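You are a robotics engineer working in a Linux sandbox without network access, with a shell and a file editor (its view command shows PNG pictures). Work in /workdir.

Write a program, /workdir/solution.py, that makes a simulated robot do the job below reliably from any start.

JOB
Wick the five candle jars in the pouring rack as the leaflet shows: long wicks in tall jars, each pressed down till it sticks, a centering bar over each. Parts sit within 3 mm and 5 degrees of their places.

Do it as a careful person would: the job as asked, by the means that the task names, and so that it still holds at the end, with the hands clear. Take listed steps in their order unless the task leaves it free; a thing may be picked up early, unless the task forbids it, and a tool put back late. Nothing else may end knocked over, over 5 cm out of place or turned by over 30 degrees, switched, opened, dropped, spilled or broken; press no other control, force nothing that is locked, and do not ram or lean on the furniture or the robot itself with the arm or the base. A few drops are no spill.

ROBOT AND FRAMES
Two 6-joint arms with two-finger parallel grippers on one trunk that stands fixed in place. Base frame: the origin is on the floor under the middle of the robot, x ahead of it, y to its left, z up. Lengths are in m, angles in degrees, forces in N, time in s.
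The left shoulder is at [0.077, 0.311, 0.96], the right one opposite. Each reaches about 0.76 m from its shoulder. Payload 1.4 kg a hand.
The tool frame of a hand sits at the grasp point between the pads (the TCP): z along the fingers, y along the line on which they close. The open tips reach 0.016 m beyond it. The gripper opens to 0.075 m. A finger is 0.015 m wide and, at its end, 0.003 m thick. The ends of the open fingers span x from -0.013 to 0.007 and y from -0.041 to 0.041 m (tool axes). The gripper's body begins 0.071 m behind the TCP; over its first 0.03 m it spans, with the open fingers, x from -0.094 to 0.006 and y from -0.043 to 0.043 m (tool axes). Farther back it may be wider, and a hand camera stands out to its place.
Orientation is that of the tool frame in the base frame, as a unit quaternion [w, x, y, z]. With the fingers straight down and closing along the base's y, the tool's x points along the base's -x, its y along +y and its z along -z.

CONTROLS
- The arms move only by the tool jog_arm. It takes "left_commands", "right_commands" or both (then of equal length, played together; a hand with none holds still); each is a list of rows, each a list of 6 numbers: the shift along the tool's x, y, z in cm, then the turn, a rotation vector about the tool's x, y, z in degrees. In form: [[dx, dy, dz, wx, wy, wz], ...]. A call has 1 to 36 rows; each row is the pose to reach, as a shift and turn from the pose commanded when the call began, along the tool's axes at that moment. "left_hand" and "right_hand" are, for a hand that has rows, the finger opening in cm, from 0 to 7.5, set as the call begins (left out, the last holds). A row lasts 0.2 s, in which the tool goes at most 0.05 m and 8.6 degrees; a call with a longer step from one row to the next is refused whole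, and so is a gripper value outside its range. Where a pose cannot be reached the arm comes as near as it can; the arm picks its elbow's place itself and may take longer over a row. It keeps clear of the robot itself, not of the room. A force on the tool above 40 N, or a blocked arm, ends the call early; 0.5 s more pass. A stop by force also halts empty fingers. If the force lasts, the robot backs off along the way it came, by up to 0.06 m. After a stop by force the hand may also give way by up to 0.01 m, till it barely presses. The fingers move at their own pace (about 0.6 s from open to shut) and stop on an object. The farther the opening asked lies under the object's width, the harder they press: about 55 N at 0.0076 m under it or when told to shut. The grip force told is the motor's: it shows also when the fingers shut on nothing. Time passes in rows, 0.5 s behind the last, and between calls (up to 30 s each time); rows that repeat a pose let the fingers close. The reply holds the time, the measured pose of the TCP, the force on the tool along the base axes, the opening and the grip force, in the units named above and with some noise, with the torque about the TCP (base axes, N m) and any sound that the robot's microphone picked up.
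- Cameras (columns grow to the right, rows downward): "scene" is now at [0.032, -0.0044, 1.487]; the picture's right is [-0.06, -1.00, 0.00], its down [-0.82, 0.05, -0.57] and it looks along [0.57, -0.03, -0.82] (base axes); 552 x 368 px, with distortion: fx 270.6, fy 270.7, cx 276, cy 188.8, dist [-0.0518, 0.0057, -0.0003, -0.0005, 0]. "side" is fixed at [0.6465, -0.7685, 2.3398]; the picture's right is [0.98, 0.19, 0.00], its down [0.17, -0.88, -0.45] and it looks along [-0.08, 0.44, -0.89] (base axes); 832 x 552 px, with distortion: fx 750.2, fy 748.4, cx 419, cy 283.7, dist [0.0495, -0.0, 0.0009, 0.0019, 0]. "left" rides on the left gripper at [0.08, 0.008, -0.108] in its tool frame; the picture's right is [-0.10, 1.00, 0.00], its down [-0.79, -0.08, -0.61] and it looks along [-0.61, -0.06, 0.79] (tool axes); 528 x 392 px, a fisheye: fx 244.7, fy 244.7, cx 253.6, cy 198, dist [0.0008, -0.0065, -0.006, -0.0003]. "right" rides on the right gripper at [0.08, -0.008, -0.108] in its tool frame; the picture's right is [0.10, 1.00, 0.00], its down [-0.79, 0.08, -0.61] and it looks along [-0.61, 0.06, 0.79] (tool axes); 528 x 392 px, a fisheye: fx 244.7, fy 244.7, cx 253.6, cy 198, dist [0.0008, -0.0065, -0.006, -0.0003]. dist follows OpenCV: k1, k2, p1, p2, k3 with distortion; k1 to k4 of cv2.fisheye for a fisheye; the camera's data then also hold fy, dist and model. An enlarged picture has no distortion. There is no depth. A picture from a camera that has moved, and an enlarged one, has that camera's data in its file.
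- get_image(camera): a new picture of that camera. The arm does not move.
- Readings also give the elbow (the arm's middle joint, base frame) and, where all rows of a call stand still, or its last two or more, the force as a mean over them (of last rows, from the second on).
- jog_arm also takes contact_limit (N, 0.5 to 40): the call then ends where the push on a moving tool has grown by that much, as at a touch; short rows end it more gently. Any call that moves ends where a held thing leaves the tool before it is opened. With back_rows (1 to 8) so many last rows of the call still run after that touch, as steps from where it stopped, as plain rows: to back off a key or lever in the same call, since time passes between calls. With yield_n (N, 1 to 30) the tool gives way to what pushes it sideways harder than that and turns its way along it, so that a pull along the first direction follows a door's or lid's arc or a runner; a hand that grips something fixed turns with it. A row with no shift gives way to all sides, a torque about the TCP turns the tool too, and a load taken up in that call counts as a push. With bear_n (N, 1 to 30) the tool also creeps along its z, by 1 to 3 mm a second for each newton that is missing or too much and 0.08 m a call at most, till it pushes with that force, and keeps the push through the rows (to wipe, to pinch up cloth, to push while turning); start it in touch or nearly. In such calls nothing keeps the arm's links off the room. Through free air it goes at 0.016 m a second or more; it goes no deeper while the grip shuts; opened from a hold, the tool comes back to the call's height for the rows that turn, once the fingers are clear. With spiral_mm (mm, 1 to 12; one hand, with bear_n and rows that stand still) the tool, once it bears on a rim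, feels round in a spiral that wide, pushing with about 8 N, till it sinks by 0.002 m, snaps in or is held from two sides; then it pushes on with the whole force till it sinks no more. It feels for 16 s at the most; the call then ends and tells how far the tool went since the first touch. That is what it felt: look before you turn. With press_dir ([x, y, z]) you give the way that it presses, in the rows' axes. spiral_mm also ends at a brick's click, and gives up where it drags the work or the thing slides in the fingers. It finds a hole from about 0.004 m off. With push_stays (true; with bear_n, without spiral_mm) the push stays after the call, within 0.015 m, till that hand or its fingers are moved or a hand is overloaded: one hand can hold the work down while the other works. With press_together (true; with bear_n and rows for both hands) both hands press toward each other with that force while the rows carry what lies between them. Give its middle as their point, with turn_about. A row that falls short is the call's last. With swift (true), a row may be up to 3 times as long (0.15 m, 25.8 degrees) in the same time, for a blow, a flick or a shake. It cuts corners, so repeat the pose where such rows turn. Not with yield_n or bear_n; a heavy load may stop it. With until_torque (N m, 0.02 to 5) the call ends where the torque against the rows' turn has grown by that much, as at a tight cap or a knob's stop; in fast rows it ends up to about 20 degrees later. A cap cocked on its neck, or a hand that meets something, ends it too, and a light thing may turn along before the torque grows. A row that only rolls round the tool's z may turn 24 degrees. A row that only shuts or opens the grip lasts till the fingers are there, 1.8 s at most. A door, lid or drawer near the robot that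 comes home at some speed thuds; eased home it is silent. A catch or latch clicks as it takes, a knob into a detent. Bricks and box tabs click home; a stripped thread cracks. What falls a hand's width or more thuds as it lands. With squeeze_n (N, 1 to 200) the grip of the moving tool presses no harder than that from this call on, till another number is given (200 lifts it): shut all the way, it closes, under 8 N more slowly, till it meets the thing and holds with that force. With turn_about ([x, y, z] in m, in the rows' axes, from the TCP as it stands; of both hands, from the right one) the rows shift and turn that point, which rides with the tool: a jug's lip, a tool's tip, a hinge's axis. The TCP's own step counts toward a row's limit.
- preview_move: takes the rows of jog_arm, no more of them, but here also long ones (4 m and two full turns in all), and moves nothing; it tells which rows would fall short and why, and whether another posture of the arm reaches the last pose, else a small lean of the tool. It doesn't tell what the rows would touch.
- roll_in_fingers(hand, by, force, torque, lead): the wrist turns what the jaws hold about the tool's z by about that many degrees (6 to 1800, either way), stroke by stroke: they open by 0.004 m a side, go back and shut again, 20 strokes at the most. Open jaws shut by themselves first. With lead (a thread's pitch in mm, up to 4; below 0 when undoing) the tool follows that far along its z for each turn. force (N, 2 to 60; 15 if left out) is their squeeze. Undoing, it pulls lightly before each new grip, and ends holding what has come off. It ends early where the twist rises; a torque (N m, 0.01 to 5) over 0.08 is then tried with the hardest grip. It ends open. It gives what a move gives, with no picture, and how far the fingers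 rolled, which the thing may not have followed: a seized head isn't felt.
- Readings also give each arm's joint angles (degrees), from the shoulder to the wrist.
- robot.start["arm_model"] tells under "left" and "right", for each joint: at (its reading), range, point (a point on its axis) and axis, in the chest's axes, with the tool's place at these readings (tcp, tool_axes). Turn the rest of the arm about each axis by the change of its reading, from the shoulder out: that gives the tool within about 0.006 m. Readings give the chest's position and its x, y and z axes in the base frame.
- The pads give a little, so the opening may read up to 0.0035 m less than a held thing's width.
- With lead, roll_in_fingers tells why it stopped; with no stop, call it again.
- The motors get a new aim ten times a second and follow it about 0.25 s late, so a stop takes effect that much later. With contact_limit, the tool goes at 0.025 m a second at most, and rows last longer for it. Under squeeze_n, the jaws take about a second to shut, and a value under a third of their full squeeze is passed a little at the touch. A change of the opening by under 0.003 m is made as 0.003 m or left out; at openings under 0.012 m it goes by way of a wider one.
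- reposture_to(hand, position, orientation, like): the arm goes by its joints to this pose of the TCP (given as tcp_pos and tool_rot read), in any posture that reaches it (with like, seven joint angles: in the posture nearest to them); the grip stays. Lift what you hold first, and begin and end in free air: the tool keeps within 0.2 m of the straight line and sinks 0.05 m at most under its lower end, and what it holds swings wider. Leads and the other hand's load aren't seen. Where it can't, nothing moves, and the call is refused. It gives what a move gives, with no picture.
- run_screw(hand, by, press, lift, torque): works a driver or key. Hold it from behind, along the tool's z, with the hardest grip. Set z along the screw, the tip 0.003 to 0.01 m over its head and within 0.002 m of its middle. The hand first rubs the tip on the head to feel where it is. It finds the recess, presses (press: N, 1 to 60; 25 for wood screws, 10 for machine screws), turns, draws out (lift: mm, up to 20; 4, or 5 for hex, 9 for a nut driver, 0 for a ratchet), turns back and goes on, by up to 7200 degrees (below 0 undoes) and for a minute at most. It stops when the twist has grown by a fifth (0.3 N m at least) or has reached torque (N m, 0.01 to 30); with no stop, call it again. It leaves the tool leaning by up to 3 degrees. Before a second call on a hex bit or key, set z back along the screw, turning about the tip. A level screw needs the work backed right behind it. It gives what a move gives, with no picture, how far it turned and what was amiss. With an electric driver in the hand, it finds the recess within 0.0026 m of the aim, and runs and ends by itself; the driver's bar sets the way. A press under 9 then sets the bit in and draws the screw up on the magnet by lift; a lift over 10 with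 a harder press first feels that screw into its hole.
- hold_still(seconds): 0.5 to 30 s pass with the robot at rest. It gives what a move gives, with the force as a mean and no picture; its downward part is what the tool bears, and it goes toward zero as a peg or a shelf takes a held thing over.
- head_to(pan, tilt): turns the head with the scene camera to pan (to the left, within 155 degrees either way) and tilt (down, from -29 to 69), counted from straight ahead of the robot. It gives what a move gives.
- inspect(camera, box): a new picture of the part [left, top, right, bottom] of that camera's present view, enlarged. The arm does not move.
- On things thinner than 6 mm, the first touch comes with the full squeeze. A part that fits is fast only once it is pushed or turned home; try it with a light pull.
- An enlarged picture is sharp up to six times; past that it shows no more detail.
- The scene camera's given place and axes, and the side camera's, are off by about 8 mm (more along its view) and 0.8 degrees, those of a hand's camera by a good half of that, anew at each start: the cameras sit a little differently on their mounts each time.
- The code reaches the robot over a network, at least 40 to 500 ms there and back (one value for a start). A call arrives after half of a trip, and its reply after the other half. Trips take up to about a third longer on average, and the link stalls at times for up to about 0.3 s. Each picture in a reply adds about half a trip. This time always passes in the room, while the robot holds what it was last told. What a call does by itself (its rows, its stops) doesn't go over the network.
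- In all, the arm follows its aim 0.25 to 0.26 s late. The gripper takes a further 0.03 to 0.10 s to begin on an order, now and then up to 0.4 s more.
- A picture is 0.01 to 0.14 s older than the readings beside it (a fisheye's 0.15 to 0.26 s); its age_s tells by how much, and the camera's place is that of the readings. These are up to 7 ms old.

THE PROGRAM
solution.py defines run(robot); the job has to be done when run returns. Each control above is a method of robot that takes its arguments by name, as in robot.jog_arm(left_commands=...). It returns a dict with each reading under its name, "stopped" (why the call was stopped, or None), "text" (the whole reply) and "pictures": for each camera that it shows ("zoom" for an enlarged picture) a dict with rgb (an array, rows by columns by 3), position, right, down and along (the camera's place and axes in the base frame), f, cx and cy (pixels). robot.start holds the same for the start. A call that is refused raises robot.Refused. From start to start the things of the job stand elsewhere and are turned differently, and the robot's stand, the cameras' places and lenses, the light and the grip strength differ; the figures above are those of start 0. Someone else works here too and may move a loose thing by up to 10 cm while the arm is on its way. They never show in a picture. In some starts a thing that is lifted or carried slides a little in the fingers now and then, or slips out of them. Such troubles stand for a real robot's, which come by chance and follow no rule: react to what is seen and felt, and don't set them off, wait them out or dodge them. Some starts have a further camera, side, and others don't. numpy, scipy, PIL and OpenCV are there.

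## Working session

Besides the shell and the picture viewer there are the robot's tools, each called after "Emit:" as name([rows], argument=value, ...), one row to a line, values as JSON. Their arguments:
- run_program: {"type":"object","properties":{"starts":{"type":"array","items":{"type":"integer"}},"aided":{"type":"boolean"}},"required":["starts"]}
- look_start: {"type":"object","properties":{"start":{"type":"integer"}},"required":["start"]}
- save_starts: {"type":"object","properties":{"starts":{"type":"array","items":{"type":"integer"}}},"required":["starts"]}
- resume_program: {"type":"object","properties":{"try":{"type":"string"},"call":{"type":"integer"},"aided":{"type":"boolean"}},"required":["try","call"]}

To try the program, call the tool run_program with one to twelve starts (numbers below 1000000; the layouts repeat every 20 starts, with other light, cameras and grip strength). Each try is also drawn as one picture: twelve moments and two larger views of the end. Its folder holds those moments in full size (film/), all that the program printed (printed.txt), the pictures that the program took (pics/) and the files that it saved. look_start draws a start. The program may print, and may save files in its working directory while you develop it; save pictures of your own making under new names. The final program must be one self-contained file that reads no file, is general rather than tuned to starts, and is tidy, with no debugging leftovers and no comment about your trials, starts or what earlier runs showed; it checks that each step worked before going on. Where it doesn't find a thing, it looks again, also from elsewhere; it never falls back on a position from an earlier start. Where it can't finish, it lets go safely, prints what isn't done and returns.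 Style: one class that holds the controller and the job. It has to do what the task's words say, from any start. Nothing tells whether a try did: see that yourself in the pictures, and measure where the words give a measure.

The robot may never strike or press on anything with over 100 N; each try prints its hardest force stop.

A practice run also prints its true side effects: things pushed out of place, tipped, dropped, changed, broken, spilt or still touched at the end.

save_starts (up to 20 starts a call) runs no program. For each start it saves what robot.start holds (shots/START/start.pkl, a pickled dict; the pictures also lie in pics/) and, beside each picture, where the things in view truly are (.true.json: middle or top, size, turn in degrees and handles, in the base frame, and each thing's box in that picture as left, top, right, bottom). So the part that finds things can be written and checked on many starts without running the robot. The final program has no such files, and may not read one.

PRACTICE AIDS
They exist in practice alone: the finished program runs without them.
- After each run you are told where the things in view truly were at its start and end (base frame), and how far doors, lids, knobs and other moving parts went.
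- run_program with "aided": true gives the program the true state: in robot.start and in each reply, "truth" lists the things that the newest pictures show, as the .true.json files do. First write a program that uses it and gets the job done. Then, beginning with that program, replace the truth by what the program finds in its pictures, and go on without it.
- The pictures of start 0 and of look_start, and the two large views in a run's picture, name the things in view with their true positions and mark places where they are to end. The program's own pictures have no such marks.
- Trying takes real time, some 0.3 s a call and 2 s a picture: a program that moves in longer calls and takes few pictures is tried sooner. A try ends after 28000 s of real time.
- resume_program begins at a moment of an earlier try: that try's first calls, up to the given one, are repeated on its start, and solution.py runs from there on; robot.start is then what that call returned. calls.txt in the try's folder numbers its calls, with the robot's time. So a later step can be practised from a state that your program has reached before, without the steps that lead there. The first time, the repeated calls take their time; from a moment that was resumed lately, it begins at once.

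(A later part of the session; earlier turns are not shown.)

View /workdir/v/a.png

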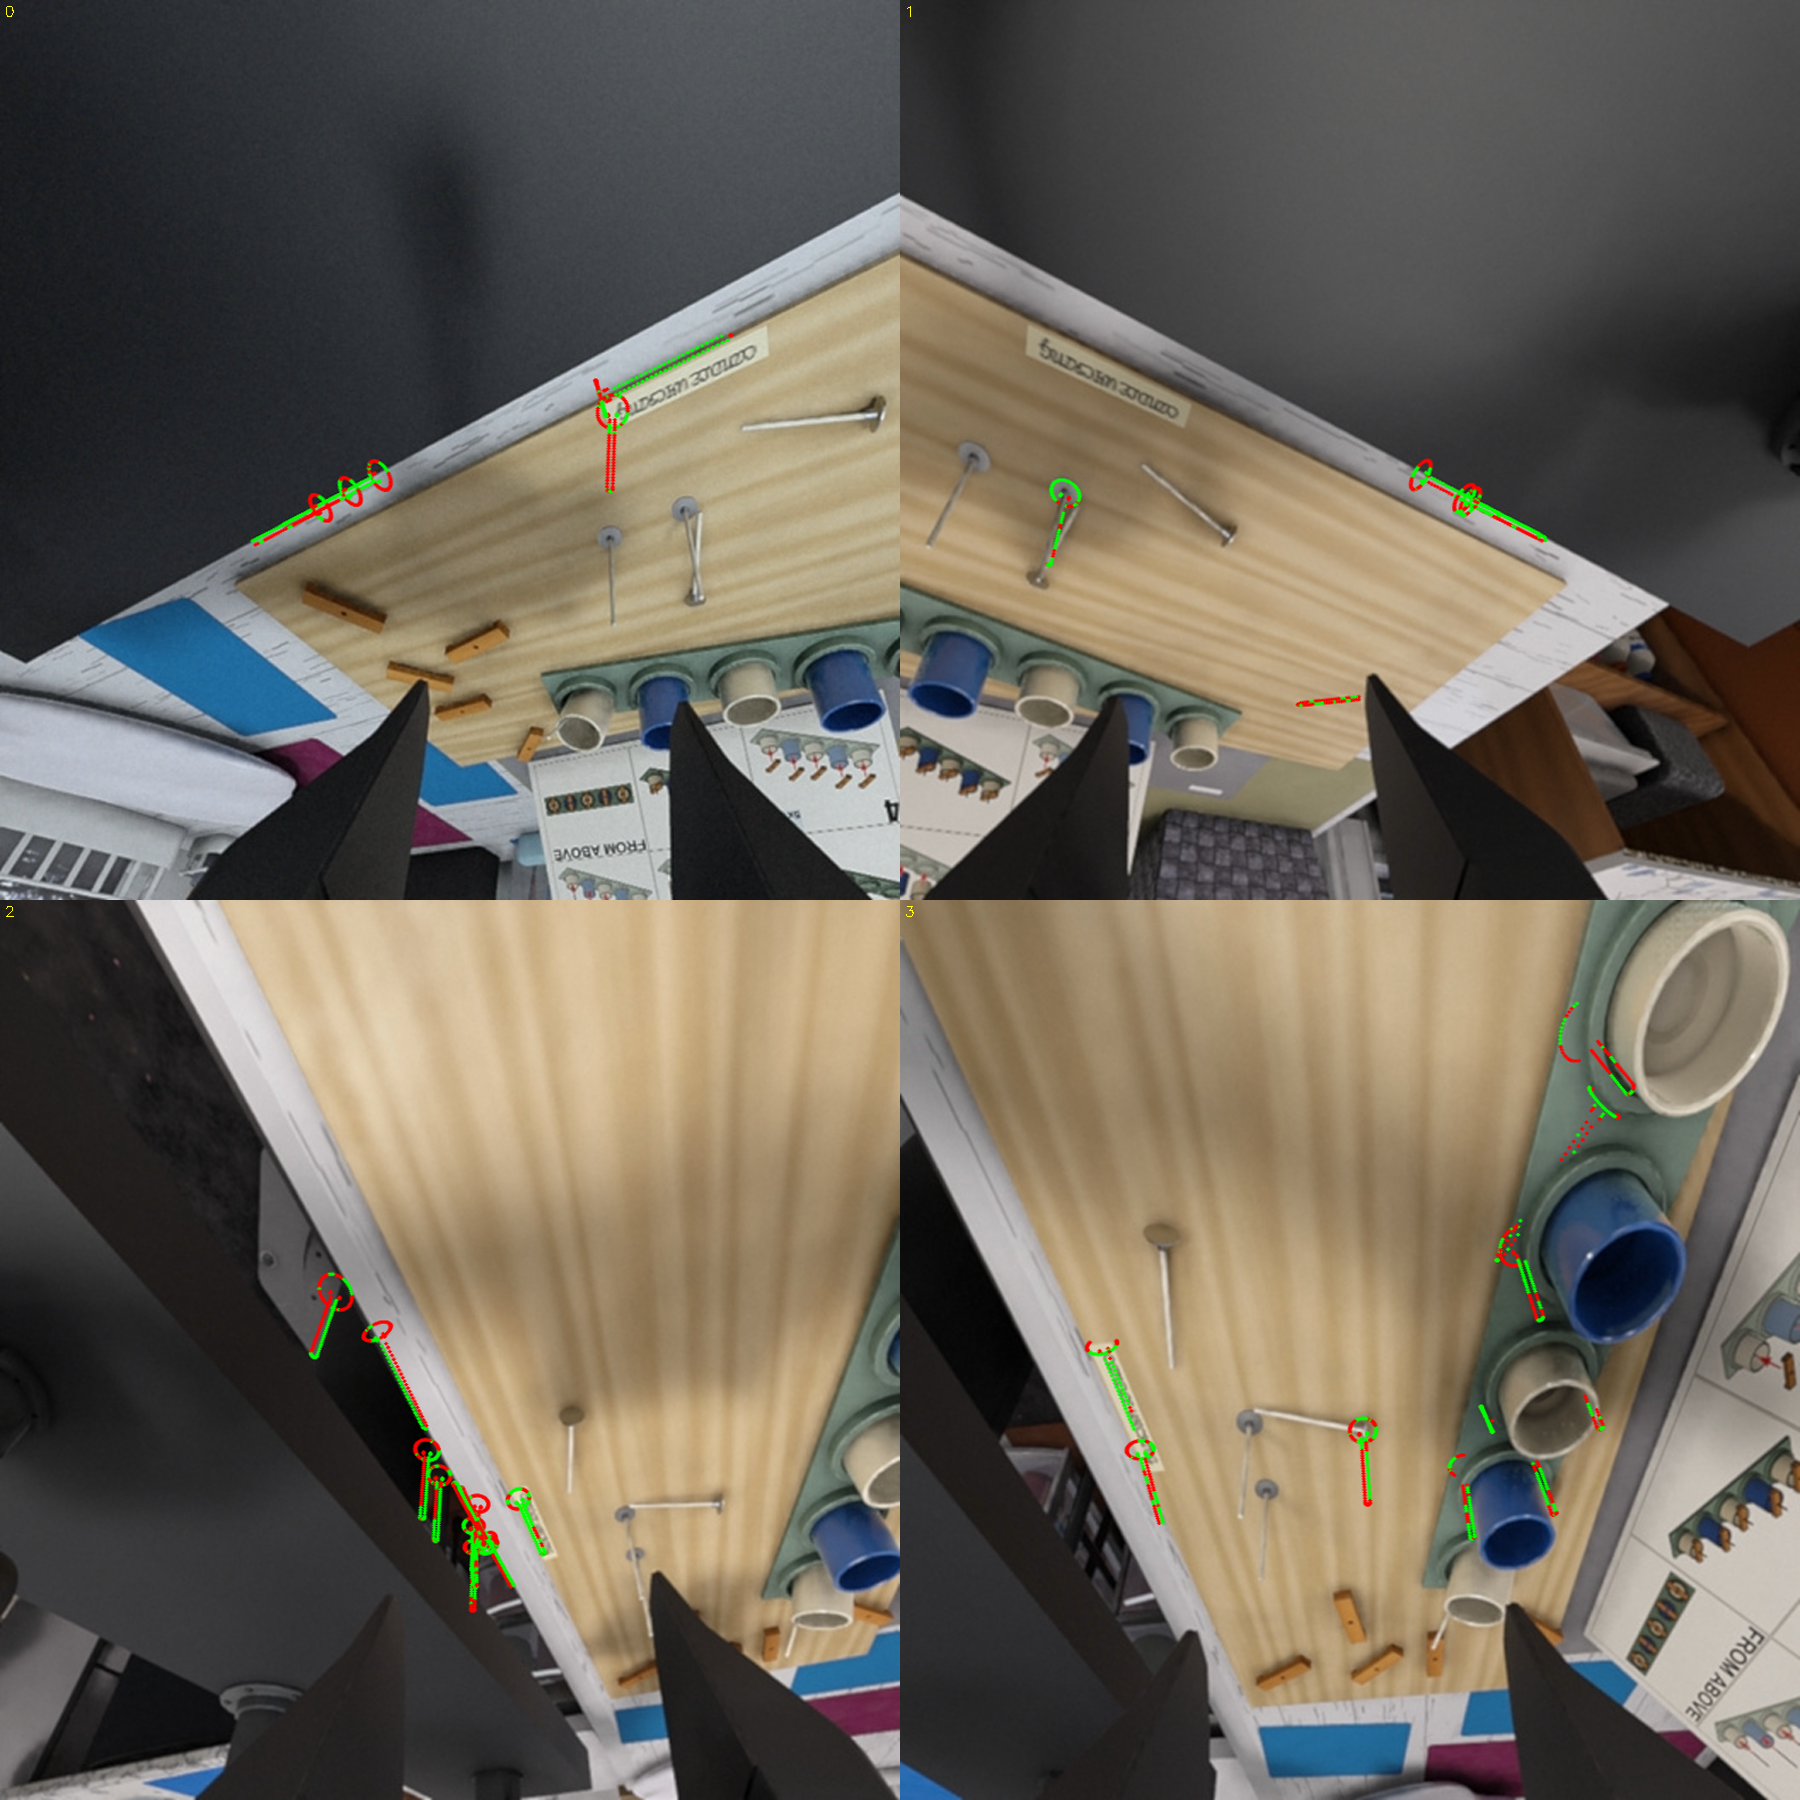

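```bash
cd /workdir && ls && wc -l src/*.py dev/*.py && cat src/a_head.py
```

```text
dev
main.py
pics
runs
shots
solution.py
src
start0
v
   537 src/a_head.py
   148 src/b_vision.py
   311 src/c_filter.py
    65 src/d_track.py
   231 src/e_move.py
   293 src/f_find.py
   145 src/g_plan.py
   247 src/h_handle.py
   137 src/i_job.py
    39 dev/base.py
    23 dev/cmp.py
    14 dev/crops.py
    12 dev/dev_layouts.py
    15 dev/e1.py
    30 dev/e2.py
    28 dev/e3.py
    40 dev/ed.py
     4 dev/edit.py
    67 dev/f1.py
    18 dev/f2.py
    22 dev/f3.py
    27 dev/f4.py
    20 dev/f5.py
    47 dev/f6.py
    50 dev/fitc.py
    17 dev/g1.py
    30 dev/h1.py
    25 dev/h2.py
    36 dev/h3.py
     7 dev/h4.py
    12 dev/h5.py
    35 dev/kin.py
    10 dev/lags.py
   125 dev/log.py
    19 dev/names.py
    20 dev/reach.py
    12 dev/sheet.py
    39 dev/t1.py
    10 dev/t10.py
    22 dev/t11.py
    10 dev/t12.py
    21 dev/t13.py
    17 dev/t14.py
    11 dev/t15.py
    24 dev/t2.py
    25 dev/t3.py
    29 dev/t4.py
     7 dev/t5.py
    16 dev/t6.py
    14 dev/t7.py
    13 dev/t8.py
    11 dev/t9.py
     8 dev/tiles.py
    27 dev/vw.py
     7 dev/vx.py
     7 dev/vz.py
  3236 total
"""Wick five candle jars in the pouring rack: jars, then wicks, then centering bars.

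One Kalman filter holds the reading errors of both arms, the mounts of the hand
cameras and the pose of every part. It is fed by fitting edge models of the parts
to enlarged hand-camera pictures. The filter's world frame is the base frame,
shifted so that the top of the work board lies exactly at z = BOARD.
"""
import copy
import itertools
import time
from collections import Counter
from types import SimpleNamespace

import cv2
import numpy as np
from scipy.ndimage import gaussian_filter1d
from scipy.spatial import ConvexHull, cKDTree
from scipy.spatial.transform import Rotation

HANDS = ("left", "right")
OTHER = {"left": "right", "right": "left"}
JOINTS = [0, 1, 3, 4, 5, 6]             # the six joints among the seven readings
UP = np.array([0.0, 0.0, 1.0])
MM = 0.001
DEG = np.pi / 180

# Sizes (m). Each part's origin is the middle of its foot (the board's, of its top), z up.
BOARD, BOARD_THICKNESS, BOARD_HALF = 0.75, 0.011, (0.168, 0.378)
TABLE = BOARD - BOARD_THICKNESS
RACK_HALF = (0.195, 0.039)
RACK_PLATE, RACK_PITCH, RING_TOP = 0.008, 0.078, 0.02
RING_OUTER, RING_MOUTH, RING_INNER, RING_INNER_TOP = 0.0329, 0.0274, 0.0255, 0.018
JAR_RADIUS, JAR_WALL, JAR_FLOOR = 0.025, 0.0031, 0.009
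RING_BEVEL, LIP_BEVEL, BASE_BEVEL, TIP_BEVEL = 0.0007, 0.0013, 0.002, 0.0008
RECESS_MOUTH, RECESS_RADIUS, RECESS_FLOOR = 0.0124, 0.0094, 0.006       # takes the wick's tab
JAR_HEIGHT = {"short": 0.048, "tall": 0.066}
JAR_WEIGHT = {"short": 1.0, "tall": 1.2}                                # N
WICK_HEIGHT = {"short": 0.074, "tall": 0.092}
WICK_RADIUS, TAB_RADIUS, TAB_THICKNESS = 0.0015, 0.009, 0.001
COLLAR_RADIUS, COLLAR_FOOT, COLLAR_TOP = 0.0026, 0.003, 0.006
BAR_HALF = (0.033, 0.008)
BAR_UNDERSIDE, BAR_TOP, BAR_HOLE, BAR_BEVEL = 0.005, 0.013, 0.00225, 0.00015
FOOT_INNER, FOOT_CHAMFER = 0.0259, 0.0014
KINDS = ("jar", "wick", "bar")          # in the order of the leaflet's steps
LEAFLET_ORDER = ("short", "tall", "short", "tall", "short")     # of the jars along the rack
STATION_ORDER = (0, 2, 4, 1, 3)         # low jars first: that leaves the hand most room
STAND_FRONT, STAND_TOP, SHOULDER_RADIUS = 0.168, 0.83, 0.06     # the robot's own body

# The range of each thing's colour, as the logarithm of red over blue.
WARMTH = {"rack": (-0.25, 0.18), "board": (0.22, 0.75), "tall jar": (-1.1, -0.18), "short jar": (0.09, 0.42),
          "wick": (-0.25, 0.24), "bar": (0.58, 1.4)}
FAIR_FIT, SURE_FIT = 0.5, 0.75          # shares of a model's edges found in a picture
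NUDGE, SLIDE = (2.5 * MM, 3 * DEG), (6 * MM, 10 * DEG)   # how far a part may move unnoticed
LENS_FIELD = np.array([205, 185])       # pixels about a hand camera's axis that are worth enlarging
OPEN_BY = 0.014                         # the open fingers' room around a part
PICK_RISE = 0.045                       # how far above a grip the hand waits and looks
LEAST_BEND = 18 * DEG                   # of an elbow
PRESS_FORCES = np.arange(4, 33, 4)      # N, raised till a wick sticks
PATIENCE = 7                            # failed tries at one step of the job
STOP_COST = 2.5                         # of putting a part down on the way

# A finger in the tool frame, its pad at y = 0: the edges that its hand's camera sees, and
# sections (z, x of its back, thickness) from the tip to the root.
FINGER_OUTER_EDGE = np.array([(5.44, 2.83, 15), (5.71, 7.69, -13.3), (5.73, 22.55, -49)]) * MM
FINGER_BACK_EDGE = np.array([(-17.85, 0.06, 0), (-45.1, 1.88, -30)]) * MM
FINGER_TIP_EDGE = np.array([(4.25, 0.6, 16), (4.25, 1.4, 16)]) * MM
FINGER_SECTIONS = np.array([(16.3, -4, 3), (-13.3, -31, 8), (-34, -51, 17), (-49, -88, 23),
                            (-73, -94, 24)]) * MM

# An arm's share of the filter's state, and how well each entry is known at first.
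OFFSET, SAG, BASE, TIP, MOUNT, PLAY = (slice(0, 6), slice(6, 10), slice(10, 16),
                                       slice(16, 19), slice(19, 25), slice(25, 31))
PLAY_SPREAD = np.array([0.5 * MM] * 3 + [0.1 * DEG] * 3)
ARM_SPREAD = np.r_[np.array([1, 1.2, 1.2, 3, 2.5, 3]) * DEG, np.array([0.8, 1.0, 1.6, 2]) * DEG,
                   [12 * MM] * 3, [0.3 * DEG] * 3, [0.6 * MM] * 3,
                   [4.5 * MM] * 3, [0.5 * DEG] * 3, PLAY_SPREAD]
STIFFNESS = np.array([80, 80, 80, 12, 10, 10])          # of the joints, N m per radian
USUAL_SAG = np.array([2.3, -2.0, 5.5, 6.5]) * DEG       # per metre of lever


# ---------------------------------------------------------------- geometry

def unit(v):
    return v / np.maximum(np.linalg.norm(v, axis=-1, keepdims=True), 1e-12)


def turn(vector):
    """The rotation matrix of a rotation vector."""
    return cv2.Rodrigues(np.asarray(vector, float))[0]


def frame(position=(0, 0, 0), rotation=None):
    pose = np.eye(4)
    pose[:3, 3] = position
    if rotation is not None:
        pose[:3, :3] = rotation
    return pose


def inverse(pose):
    return frame(-pose[:3, :3].T @ pose[:3, 3], pose[:3, :3].T)


def carry(pose, points):
    return np.asarray(points) @ pose[..., :3, :3].swapaxes(-1, -2) + pose[..., None, :3, 3].squeeze(
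        -2 if pose.ndim == 2 else ())


def nudged(pose, twist):
    """A pose shifted, and turned about its own origin, along its parent's axes."""
    return frame(pose[:3, 3] + twist[:3], turn(twist[3:]) @ pose[:3, :3])


def shifted(poses, shift):
    poses = poses.copy()
    poses[..., :3, 3] += shift
    return poses


def twist_between(start, end):
    rotation = Rotation.from_matrix(end[:3, :3] @ start[:3, :3].T)
    return np.r_[end[:3, 3] - start[:3, 3], rotation.as_rotvec()]


def between(start, end, shift, angle):
    """Poses on the straight way from start to end, in steps no longer than given."""
    twist = twist_between(start, end)
    count = int(max(np.linalg.norm(twist[:3]) / shift, np.linalg.norm(twist[3:]) / angle)) + 1
    return [nudged(start, twist * step / count) for step in range(1, count + 1)]


def capped(vector, length):
    return vector * min(1, length / max(np.linalg.norm(vector), 1e-12))


def lever(arm):
    """Maps a twist about one point to the same motion about a point `arm` away."""
    matrix = np.eye(6)
    matrix[:3, 3:] = np.cross(np.eye(3), arm).T
    return matrix


def twice(rotation):
    return np.kron(np.eye(2), rotation)


def tilt_of(pose):
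    return np.arccos(np.clip(pose[2, 2], -1, 1))


def yaw_of(pose):
    return np.arctan2(pose[1, 0], pose[0, 0])


def level_frame(position, yaw=0.0):
    return frame(position, turn(UP * yaw))


def tool_frame(position, heading, lean):
    """Fingers down, the camera looking along `heading`, the tips leaning that way by `lean`."""
    return frame(position, turn(UP * heading) @ turn([0, np.pi - lean, 0]))


def way_out(tool):
    """The direction nearest to up in which open fingers slide off what lies between them."""
    return unit(UP - tool[:3, 1] * tool[2, 1])


def extent(twist):
    """How far a twist shifts, and how far it turns."""
    return np.linalg.norm(twist.reshape(2, 3), axis=1)


def convex(corners):
    """A convex solid as its corners and bounding planes."""
    corners = np.array(corners, float)
    return corners, np.unique(ConvexHull(corners).equations.round(6), axis=0)


def block(xs, ys, zs):
    return convex(list(itertools.product(xs, ys, zs)))


def finger(side):
    return [convex([(x, side * y, z) for z, back, thickness in pair
                    for x in (back, 0.006) for y in (0, thickness)])
            for pair in zip(FINGER_SECTIONS, FINGER_SECTIONS[1:])]


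FINGERS = {side: finger(side) for side in (-1, 1)}
PALM = [block((-0.094, 0.006), (-0.05, 0.05), (-0.101, -0.071)),
        block((-0.094, -0.010), (-0.036, 0.036), (-0.27, -0.101))]
CAMERA_BODY = [block((0.072, 0.106), (-0.022, 0.022), (-0.134, -0.100)),
               block((-0.02, 0.08), (-0.014, 0.014), (-0.126, -0.108))]
BAR_BODY = block((-BAR_HALF[0], BAR_HALF[0]), (-BAR_HALF[1], BAR_HALF[1]), (BAR_UNDERSIDE, BAR_TOP))
BOARD_BODY = block((-BOARD_HALF[0], BOARD_HALF[0]), (-BOARD_HALF[1], BOARD_HALF[1]),
                   (-BOARD_THICKNESS, 0))
# Balls (x, y, z, radius) in the tool frame that cover a hand.
HAND_BALLS = np.array([(-0.01, 0, -0.015, 0.05), (-0.044, 0, -0.085, 0.08), (0.03, 0, -0.117, 0.03),
                       (0.09, 0, -0.117, 0.035), (-0.044, 0, -0.17, 0.055)])


def hand_solids(opening, camera=True):
    """The hand as (solid, its shift in the tool frame)."""
    solids = [(solid, np.array([0, side * opening / 2, 0]))
              for side in (-1, 1) for solid in FINGERS[side]]
    return solids + [(solid, np.zeros(3)) for solid in PALM + (CAMERA_BODY if camera else [])]


def hand_gaps(tools, opening, points, most=0.02):
    """How far, up to `most`, each of a stack of tool poses keeps the hand from the points."""
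    gaps = np.full(len(tools), most)
    if len(tools) and len(points):
        points = points[cKDTree(tools[:, :3, 3]).query(points)[0] < 0.25]
        local = ((points - tools[:, None, :3, 3]) @ tools[:, :3, :3]).astype(np.float32)
        which, near = np.nonzero(np.abs(local[..., 1]) < max(0.05, opening / 2 + 0.025) + most)
        local = local[which, near]
        for (corners, planes), shift in hand_solids(opening):
            boxed = ((local > corners.min(0) + shift - most)
                     & (local < corners.max(0) + shift + most)).all(1)
            outside = ((local[boxed] - shift) @ planes[:, :3].T + planes[:, 3]).max(1)
            np.minimum.at(gaps, which[boxed], outside)
    return gaps


def hand_corners(opening):
    return np.vstack([corners + shift for (corners, _), shift in hand_solids(opening)])


def hidden_by_solid(eye, points, planes, margin):
    """Which sight lines pass through a convex solid grown by `margin`."""
    start = planes[:, :3] @ eye + planes[:, 3] - margin
    rate = (points - eye) @ planes[:, :3].T
    rate[np.abs(rate) < 1e-12] = 1e-12
    crossing = -start / rate
    enter = np.where(rate < 0, crossing, 0).max(1)
    leave = np.where(rate > 0, crossing, 1).min(1)
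    return np.maximum(enter, 0) < np.minimum(leave, 1)


def hidden_by_tube(eye, points, inner, outer, low, high):
    """Which sight lines pass through the wall of an upright tube."""
    ray = points - eye
    rise = np.where(np.abs(ray[:, 2]) < 1e-9, 1e-9, ray[:, 2])
    ends = np.sort([(low - eye[2]) / rise, (high - eye[2]) / rise], axis=0)
    enter, leave = np.maximum(ends[0], 0), np.minimum(ends[1], 1)
    flat = ray[:, :2]
    nearest = np.clip(-(flat @ eye[:2]) / np.maximum((flat ** 2).sum(1), 1e-12), enter, leave)
    near, first, last = (np.linalg.norm(eye[:2] + t[:, None] * flat, axis=1)
                         for t in (nearest, enter, leave))
    return (enter < leave) & (near < outer) & (np.maximum(first, last) > inner)


def hidden_by_part(part, eye, points, own):
    """Which points (in the part's frame) the part hides; `own` for points on its own edges."""
    grow = -0.9 * MM if own else 0.7 * MM
    if part.kind == "jar":
        top = part.height + (-0.6 * MM if own else grow)
        return (hidden_by_tube(eye, points, JAR_RADIUS - JAR_WALL - grow, JAR_RADIUS + grow, MM, top)
                | hidden_by_tube(eye, points, -1, JAR_RADIUS + grow, MM, RECESS_FLOOR - MM))
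    if part.kind == "wick":
        return hidden_by_tube(eye, points, -1, WICK_RADIUS + grow, 0, part.height + grow)
    if part.kind == "bar":
        return hidden_by_solid(eye, points, BAR_BODY[1], -0.3 * MM if own else grow)
    if part.kind == "board":
        return hidden_by_solid(eye, points, BOARD_BODY[1], -3 * MM)
    walls = ((RING_INNER, RING_INNER_TOP), (RING_MOUTH, RING_TOP))
    return np.any([hidden_by_tube(eye - seat, points - seat, inner - grow, RING_OUTER + grow, MM, top + grow / 2)
                   for seat in map(ring_seat, range(5)) for inner, top in walls], axis=0)


def ring_seat(index):
    return np.array([(index - 2) * RACK_PITCH, 0, 0])


# ---------------------------------------------------------------- edge models
# A row is a point, its tangent, the radius of the rounding whose outline is seen
# there, and two directions: the edge shows if the eye lies towards either of them.

def circle_edge(radius, z, count, rounding=0.0, outward=0.0, upward=1.0, middle=(0, 0, 0)):
    angle = (np.arange(count) + 0.5) * 2 * np.pi / count
    radial = np.c_[np.cos(angle), np.sin(angle), 0 * angle]
    facing = outward * radial + upward * UP
    return np.c_[middle + radius * radial + z * UP, np.cross(UP, radial),
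                 np.full(count, rounding), facing, facing]


def line_edge(start, end, count, rounding=0.0, faces=((0, 0, 0), (0, 0, 0))):
    start, end = np.array(start, float), np.array(end, float)
    points = start + np.outer((np.arange(count) + 0.5) / count, end - start)
    return np.c_[points, np.tile(np.r_[unit(end - start), rounding, faces[0], faces[1]], (count, 1))]


def rod_edges(radius, low, high, count):
    return [line_edge(UP * low, UP * high, count, side * radius) for side in (-1, 1)]


def block_edges(low, high, spacing):
    low, high, axes, edges = np.array(low), np.array(high), np.eye(3), []
    for a, b, c in ((0, 1, 2), (1, 2, 0), (2, 0, 1)):
        for i, j in itertools.product((0, 1), repeat=2):
            start = low + (high - low) * (axes[b] * i + axes[c] * j)
            length = high[a] - low[a]
            edges.append(line_edge(start, start + axes[a] * length, max(2, round(length / spacing)),
                                   faces=(axes[b] * (2 * i - 1), axes[c] * (2 * j - 1))))
    return edges


def rack_edges():
    edges = block_edges((-RACK_HALF[0], -RACK_HALF[1], 0), (*RACK_HALF, RACK_PLATE), 0.012)
    edges = [edge for edge in edges if edge[0, 2] > RACK_PLATE - 1e-6]
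    for seat in map(ring_seat, range(5)):
        edges += [circle_edge(RING_OUTER - RING_BEVEL, RING_TOP - RING_BEVEL, 44, -RING_BEVEL, middle=seat),
                  circle_edge(RING_MOUTH, RING_TOP, 24, middle=seat),
                  circle_edge(RING_INNER, RING_INNER_TOP, 44, outward=-1, upward=1, middle=seat),
                  circle_edge(RING_INNER, RACK_PLATE, 24, outward=-1, upward=-0.25, middle=seat)]
    return edges


def board_edges():
    return block_edges(BOARD_BODY[0].min(0), BOARD_BODY[0].max(0), 0.006)


def jar_edges(height):
    inner, lip, foot = JAR_RADIUS - JAR_WALL, LIP_BEVEL, BASE_BEVEL
    return [circle_edge(JAR_RADIUS - lip, height - lip, 80, -lip, outward=-1, upward=0.1),
            circle_edge(inner + lip, height - lip, 80, lip, outward=1, upward=0.1),
            circle_edge(inner, JAR_FLOOR, 36, outward=-1, upward=0),
            circle_edge(RECESS_MOUTH, JAR_FLOOR, 24),
            circle_edge(RECESS_RADIUS, RECESS_FLOOR, 16),
            circle_edge(JAR_RADIUS - foot, foot, 40, -foot, outward=1, upward=0),
            circle_edge(JAR_RADIUS - foot, foot, 40, foot, outward=-1, upward=-0.1),
            *rod_edges(JAR_RADIUS, 0.002, height - 0.002, 14)]


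def wick_edges(height):
    return [circle_edge(TAB_RADIUS, TAB_THICKNESS, 48, outward=-1, upward=0),
            circle_edge(TAB_RADIUS, TAB_THICKNESS / 2, 48, outward=1, upward=0),
            circle_edge(WICK_RADIUS - TIP_BEVEL, height - TIP_BEVEL, 20, -TIP_BEVEL, outward=-1, upward=0),
            *rod_edges(COLLAR_RADIUS, COLLAR_FOOT, COLLAR_TOP, 3),
            *rod_edges(WICK_RADIUS, COLLAR_TOP + 0.002, height - 0.001, round(height / 0.003))]


def bar_edges():
    (length, width), cut = BAR_HALF, FOOT_CHAMFER
    edges = block_edges(np.array([-length, -width, BAR_UNDERSIDE]) + BAR_BEVEL,
                        np.array([length, width, BAR_TOP]) - BAR_BEVEL, 0.0025)
    for low, high in ((-length, -FOOT_INNER), (FOOT_INNER, length)):
        sides = block_edges((low, -width, cut), (high, width, BAR_UNDERSIDE), 0.0018)
        sole = block_edges((low + cut, cut - width, 0), (high - cut, width - cut, cut), 0.0025)
        edges += [edge for edge in sides if edge[0, 2] < BAR_UNDERSIDE - 1e-6]
        edges += [np.c_[edge[:, :7], np.tile(-UP, (len(edge), 2))] for edge in sole if edge[0, 2] < 1e-6]
    return edges + [circle_edge(BAR_HOLE, BAR_TOP, 20),
                    circle_edge(BAR_HOLE, BAR_UNDERSIDE, 20, upward=-1)]


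def numbered(edges):
    """Edges as one table, each row ending in the number of its edge."""
    return np.vstack([np.c_[edge, np.full(len(edge), number)] for number, edge in enumerate(edges)])


RING_ZONE = circle_edge(RING_OUTER + 0.012, 0, 12)[:, :3]


def finger_edges(opening):
    edges = []
    for side in (-1, 1):
        for line, count in ((FINGER_OUTER_EDGE, 20), (FINGER_BACK_EDGE, 16), (FINGER_TIP_EDGE, 3)):
            line = (line + [0, opening / 2, 0]) * [1, side, 1]
            edges += [line_edge(start + 0.08 * (end - start), end - 0.08 * (end - start), count)
                      for start, end in zip(line, line[1:])]
    return edges


def outline(edges, eye):
    """Where the edges are seen from `eye`, and which of them face it."""
    middle, tangent, rounding = edges[:, :3], edges[:, 3:6], edges[:, 6:7]
    sight = middle - eye
    facing = np.minimum((sight * edges[:, 7:10]).sum(1), (sight * edges[:, 10:13]).sum(1)) <= 0
    across = sight - tangent * (sight * tangent).sum(1, keepdims=True)
    sine = np.minimum(np.abs(rounding) / np.linalg.norm(across, axis=1, keepdims=True), 0.99)
    across = unit(across)
    points = (middle + rounding * np.sqrt(1 - sine ** 2) * np.cross(tangent, across)
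              - np.abs(rounding) * sine * across)
    return points, facing


def surface_points(kind, height):
    """Points on a part's surface, for keeping clear of it."""
    if kind == "jar":
        rings = [circle_edge(JAR_RADIUS, z, 24) for z in np.linspace(0, height, 6)]
    elif kind == "wick":
        rings = [circle_edge(TAB_RADIUS, 0, 8), line_edge((0, 0, 0), UP * (height + 0.003), 16)]
    elif kind == "bar":
        rings = block_edges((-BAR_HALF[0], -BAR_HALF[1], 0), (*BAR_HALF, BAR_TOP), 0.008)
    elif kind == "board":
        rings = [edge for edge in board_edges() if edge[0, 2] > -1e-6]
    else:
        rings = [circle_edge(RING_OUTER, height, 24, middle=ring_seat(k)) for k in range(5)]
        rings += block_edges((-RACK_HALF[0], -RACK_HALF[1], 0), (*RACK_HALF, RACK_PLATE), 0.015)
    return np.vstack(rings)[:, :3]


def colour_points(kind, height):
    """Points at which a part shows its own colour from any side."""
    if kind == "jar":
        return np.vstack([circle_edge(0.016, z, 4)[:, :3] for z in np.linspace(0.008, height - 0.005, 3)])
    if kind == "wick":
        return circle_edge(0.006, TAB_THICKNESS, 8)[:, :3]
    (length, width), z = {"bar": (BAR_HALF, 0.009), "rack": (RACK_HALF, RACK_PLATE), "board": (BOARD_HALF, 0)}[kind]
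    return np.array([(x * length, y * width, z) for x in np.linspace(-0.85, 0.85, 6) for y in (-0.5, 0.5)])


def name_of(kind, size):
    return f"{size} {kind}" if kind in ("jar", "wick") else kind


def new_part(kind, size=None):
    height = {"jar": JAR_HEIGHT.get(size), "wick": WICK_HEIGHT.get(size),
              "bar": BAR_TOP, "rack": RING_TOP, "board": 0.0}[kind]
    edges = {"jar": lambda: jar_edges(height), "wick": lambda: wick_edges(height),
             "bar": bar_edges, "rack": rack_edges, "board": board_edges}[kind]()
    name = name_of(kind, size)
    part = SimpleNamespace(kind=kind, size=size, name=name, height=height, edges=numbered(edges),
                           skin=surface_points(kind, height), swatch=colour_points(kind, height),
                           warmth=WARMTH.get(name) or WARMTH[kind], round=kind in ("jar", "wick"),
                           weight=JAR_WEIGHT[size] if kind == "jar" else 0.0)
    part.grips = grips(part) if kind in KINDS else []
    return part


def symmetries(part):
    """Turns about a part's axis that leave it looking the same."""
    count = 2 if part.kind == "bar" else 24
    return np.array([level_frame((0, 0, 0), 2 * np.pi * k / count) for k in range(count)])


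def nearest_spin(part, pose):
    """The turn about its axis, of those that leave a part looking the same, that is nearest to a pose's."""
    yaw = yaw_of(pose)
    return level_frame((0, 0, 0), yaw if part.round else np.pi * round(yaw / np.pi))


def attitudes(kind, fallen):
    """The ways in which a part may stand, or lie if `fallen`: rolls about its x axis and yaws to try."""
    standing, lying = {
        "jar": ([(0, [0]), (18, range(0, 360, 36))], [(90, range(0, 360, 15)), (180, [0])]),
        "wick": ([(0, [0])], [(96, range(0, 360, 4))]),
        "bar": ([(0, range(0, 180, 6)), (180, range(0, 180, 6))], [(90, range(0, 360, 6))])}[kind]
    return standing + lying * fallen


def resting(part, attitude, spot):
    """The pose of a part, turned as `attitude`, that lies on a level top with its middle over `spot`."""
    lowest = (part.skin @ attitude.T)[:, 2].min()
    return frame(spot - UP * lowest - attitude[:, 2] * [1, 1, 0] * part.height / 2, attitude)


def grips(part):
    """Ways to hold a part: the tool's pose in the part's frame, the width held and a cost."""
    if part.kind == "jar":
        spots = [(UP * (part.height - depth), 0, 2 * JAR_RADIUS, 0.004, cost)
                 for depth, cost in ((0.014, 0), (0.008, 0.5))]
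    elif part.kind == "wick":
        spots = [(UP * (part.height - depth), 0, 2 * WICK_RADIUS, along, cost)
                 for depth, along, cost in ((0.011, 0.005, 0), (0.012, 0.0135, 1.5), (0.03, 0.013, 2))]
    else:
        middle = (BAR_UNDERSIDE + BAR_TOP) / 2
        spots = [((x, 0, middle), heading, width, along, cost + extra)
                 for x, heading, width, cost in ((0, 0, 2 * BAR_HALF[1], 0), (-0.013, 0, 2 * BAR_HALF[1], 0.8),
                                                 (0.013, 0, 2 * BAR_HALF[1], 0.8),
                                                 (0, np.pi / 2, 2 * BAR_HALF[0], 0.4))
                 for along, extra in ((0.0100, 0), (0.0125, 0.3), (0.0145, 0.8))]
    ways = []
    for point, heading, width, along, cost in spots:
        pad = frame([(0.016 - along) / 3, 0, -along])
        tools = np.array([tool_frame(point, heading, lean) @ pad
                          for lean in np.arange(-180, 180, 5) * DEG])
        tools = tools[hand_gaps(tools, width + 0.012, part.skin) > 0.004]
        ways.append(SimpleNamespace(tools=tools, width=width, cost=cost))
    return ways


# ---------------------------------------------------------------- arm kinematics

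def arm_geometry(start, hand):
    """The joints' axes in the base frame, with the arm stretched ahead at right angles."""
    model = start["arm_model"][hand]
    chest = frame(start["chest position"], np.array(start["chest axes"]).T)
    tool = frame(model["tcp"], Rotation.from_matrix(np.array(model["tool_axes"]).T).as_matrix())
    arm = SimpleNamespace(zero=np.radians(model["at"])[JOINTS], tool=chest @ tool,
                          limits=np.radians(model["range"])[JOINTS],
                          points=carry(chest, np.array(model["point"])[JOINTS]),
                          axes=unit(np.array(model["axis"])[JOINTS] @ chest[:3, :3].T))
    zero = np.radians([0, 0, 90, 0, 90, 0])
    arm.tool, arm.points, arm.axes = forward(arm, zero)
    arm.zero = zero
    return arm


def forward(arm, joints):
    """The tool's pose, and a point and the direction of each joint's axis."""
    moved, points, axes = np.eye(4), [], []
    for point, axis, angle in zip(arm.points, arm.axes, joints - arm.zero):
        points.append(carry(moved, point))
        axes.append(moved[:3, :3] @ axis)
        rotation = turn(axis * angle)
        moved = moved @ frame(point - rotation @ point, rotation)
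    return moved @ arm.tool, np.array(points), np.array(axes)


def backward(arm, poses):
    """Joint angles (elbow up) for a stack of tool poses, and how far the elbow is bent."""
    points = arm.points
    wrist_home = np.array([points[4, 0], points[0, 1], points[5, 2]])
    wrist = poses[:, :3, :3] @ carry(inverse(arm.tool), wrist_home) + poses[:, :3, 3]
    swing = np.arctan2(wrist[:, 1] - points[0, 1], wrist[:, 0] - points[0, 0])
    unswing = Rotation.from_rotvec(-np.outer(swing, UP)).as_matrix()
    change = unswing @ poses[:, :3, :3] @ arm.tool[:3, :3].T
    pitch = np.arctan2(-change[:, 2, 0], change[:, 0, 0])
    pitch = np.where(pitch < -np.pi / 2, pitch + 2 * np.pi, pitch)
    side = np.arcsin(np.clip(change[:, 1, 0], -1, 1))
    roll = np.arctan2(-change[:, 1, 2], change[:, 1, 1])
    flat = points[:, 0] + 1j * points[:, 2]
    upper, lower = flat[2] - flat[1], flat[3] - flat[2]
    radius = np.hypot(*(wrist[:, :2] - points[0, :2]).T)
    span = (points[0, 0] + radius + 1j * wrist[:, 2] - flat[1]
            - (wrist_home[0] + 1j * wrist_home[2] - flat[3]) * np.exp(-1j * pitch))
    cosine = (abs(span) ** 2 - abs(upper) ** 2 - abs(lower) ** 2) / (2 * abs(upper) * abs(lower))
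    bend = np.arccos(np.clip(cosine, -1, 1))
    elbow = np.maximum(bend, LEAST_BEND) + np.angle(lower / upper)
    shoulder = np.angle((upper + lower * np.exp(-1j * elbow)) / span)
    signs = np.sign(arm.axes[range(6), [2, 1, 1, 1, 2, 0]])
    joints = arm.zero + signs * np.c_[swing, shoulder, elbow, pitch - shoulder - elbow, side, roll]
    return joints, bend
```

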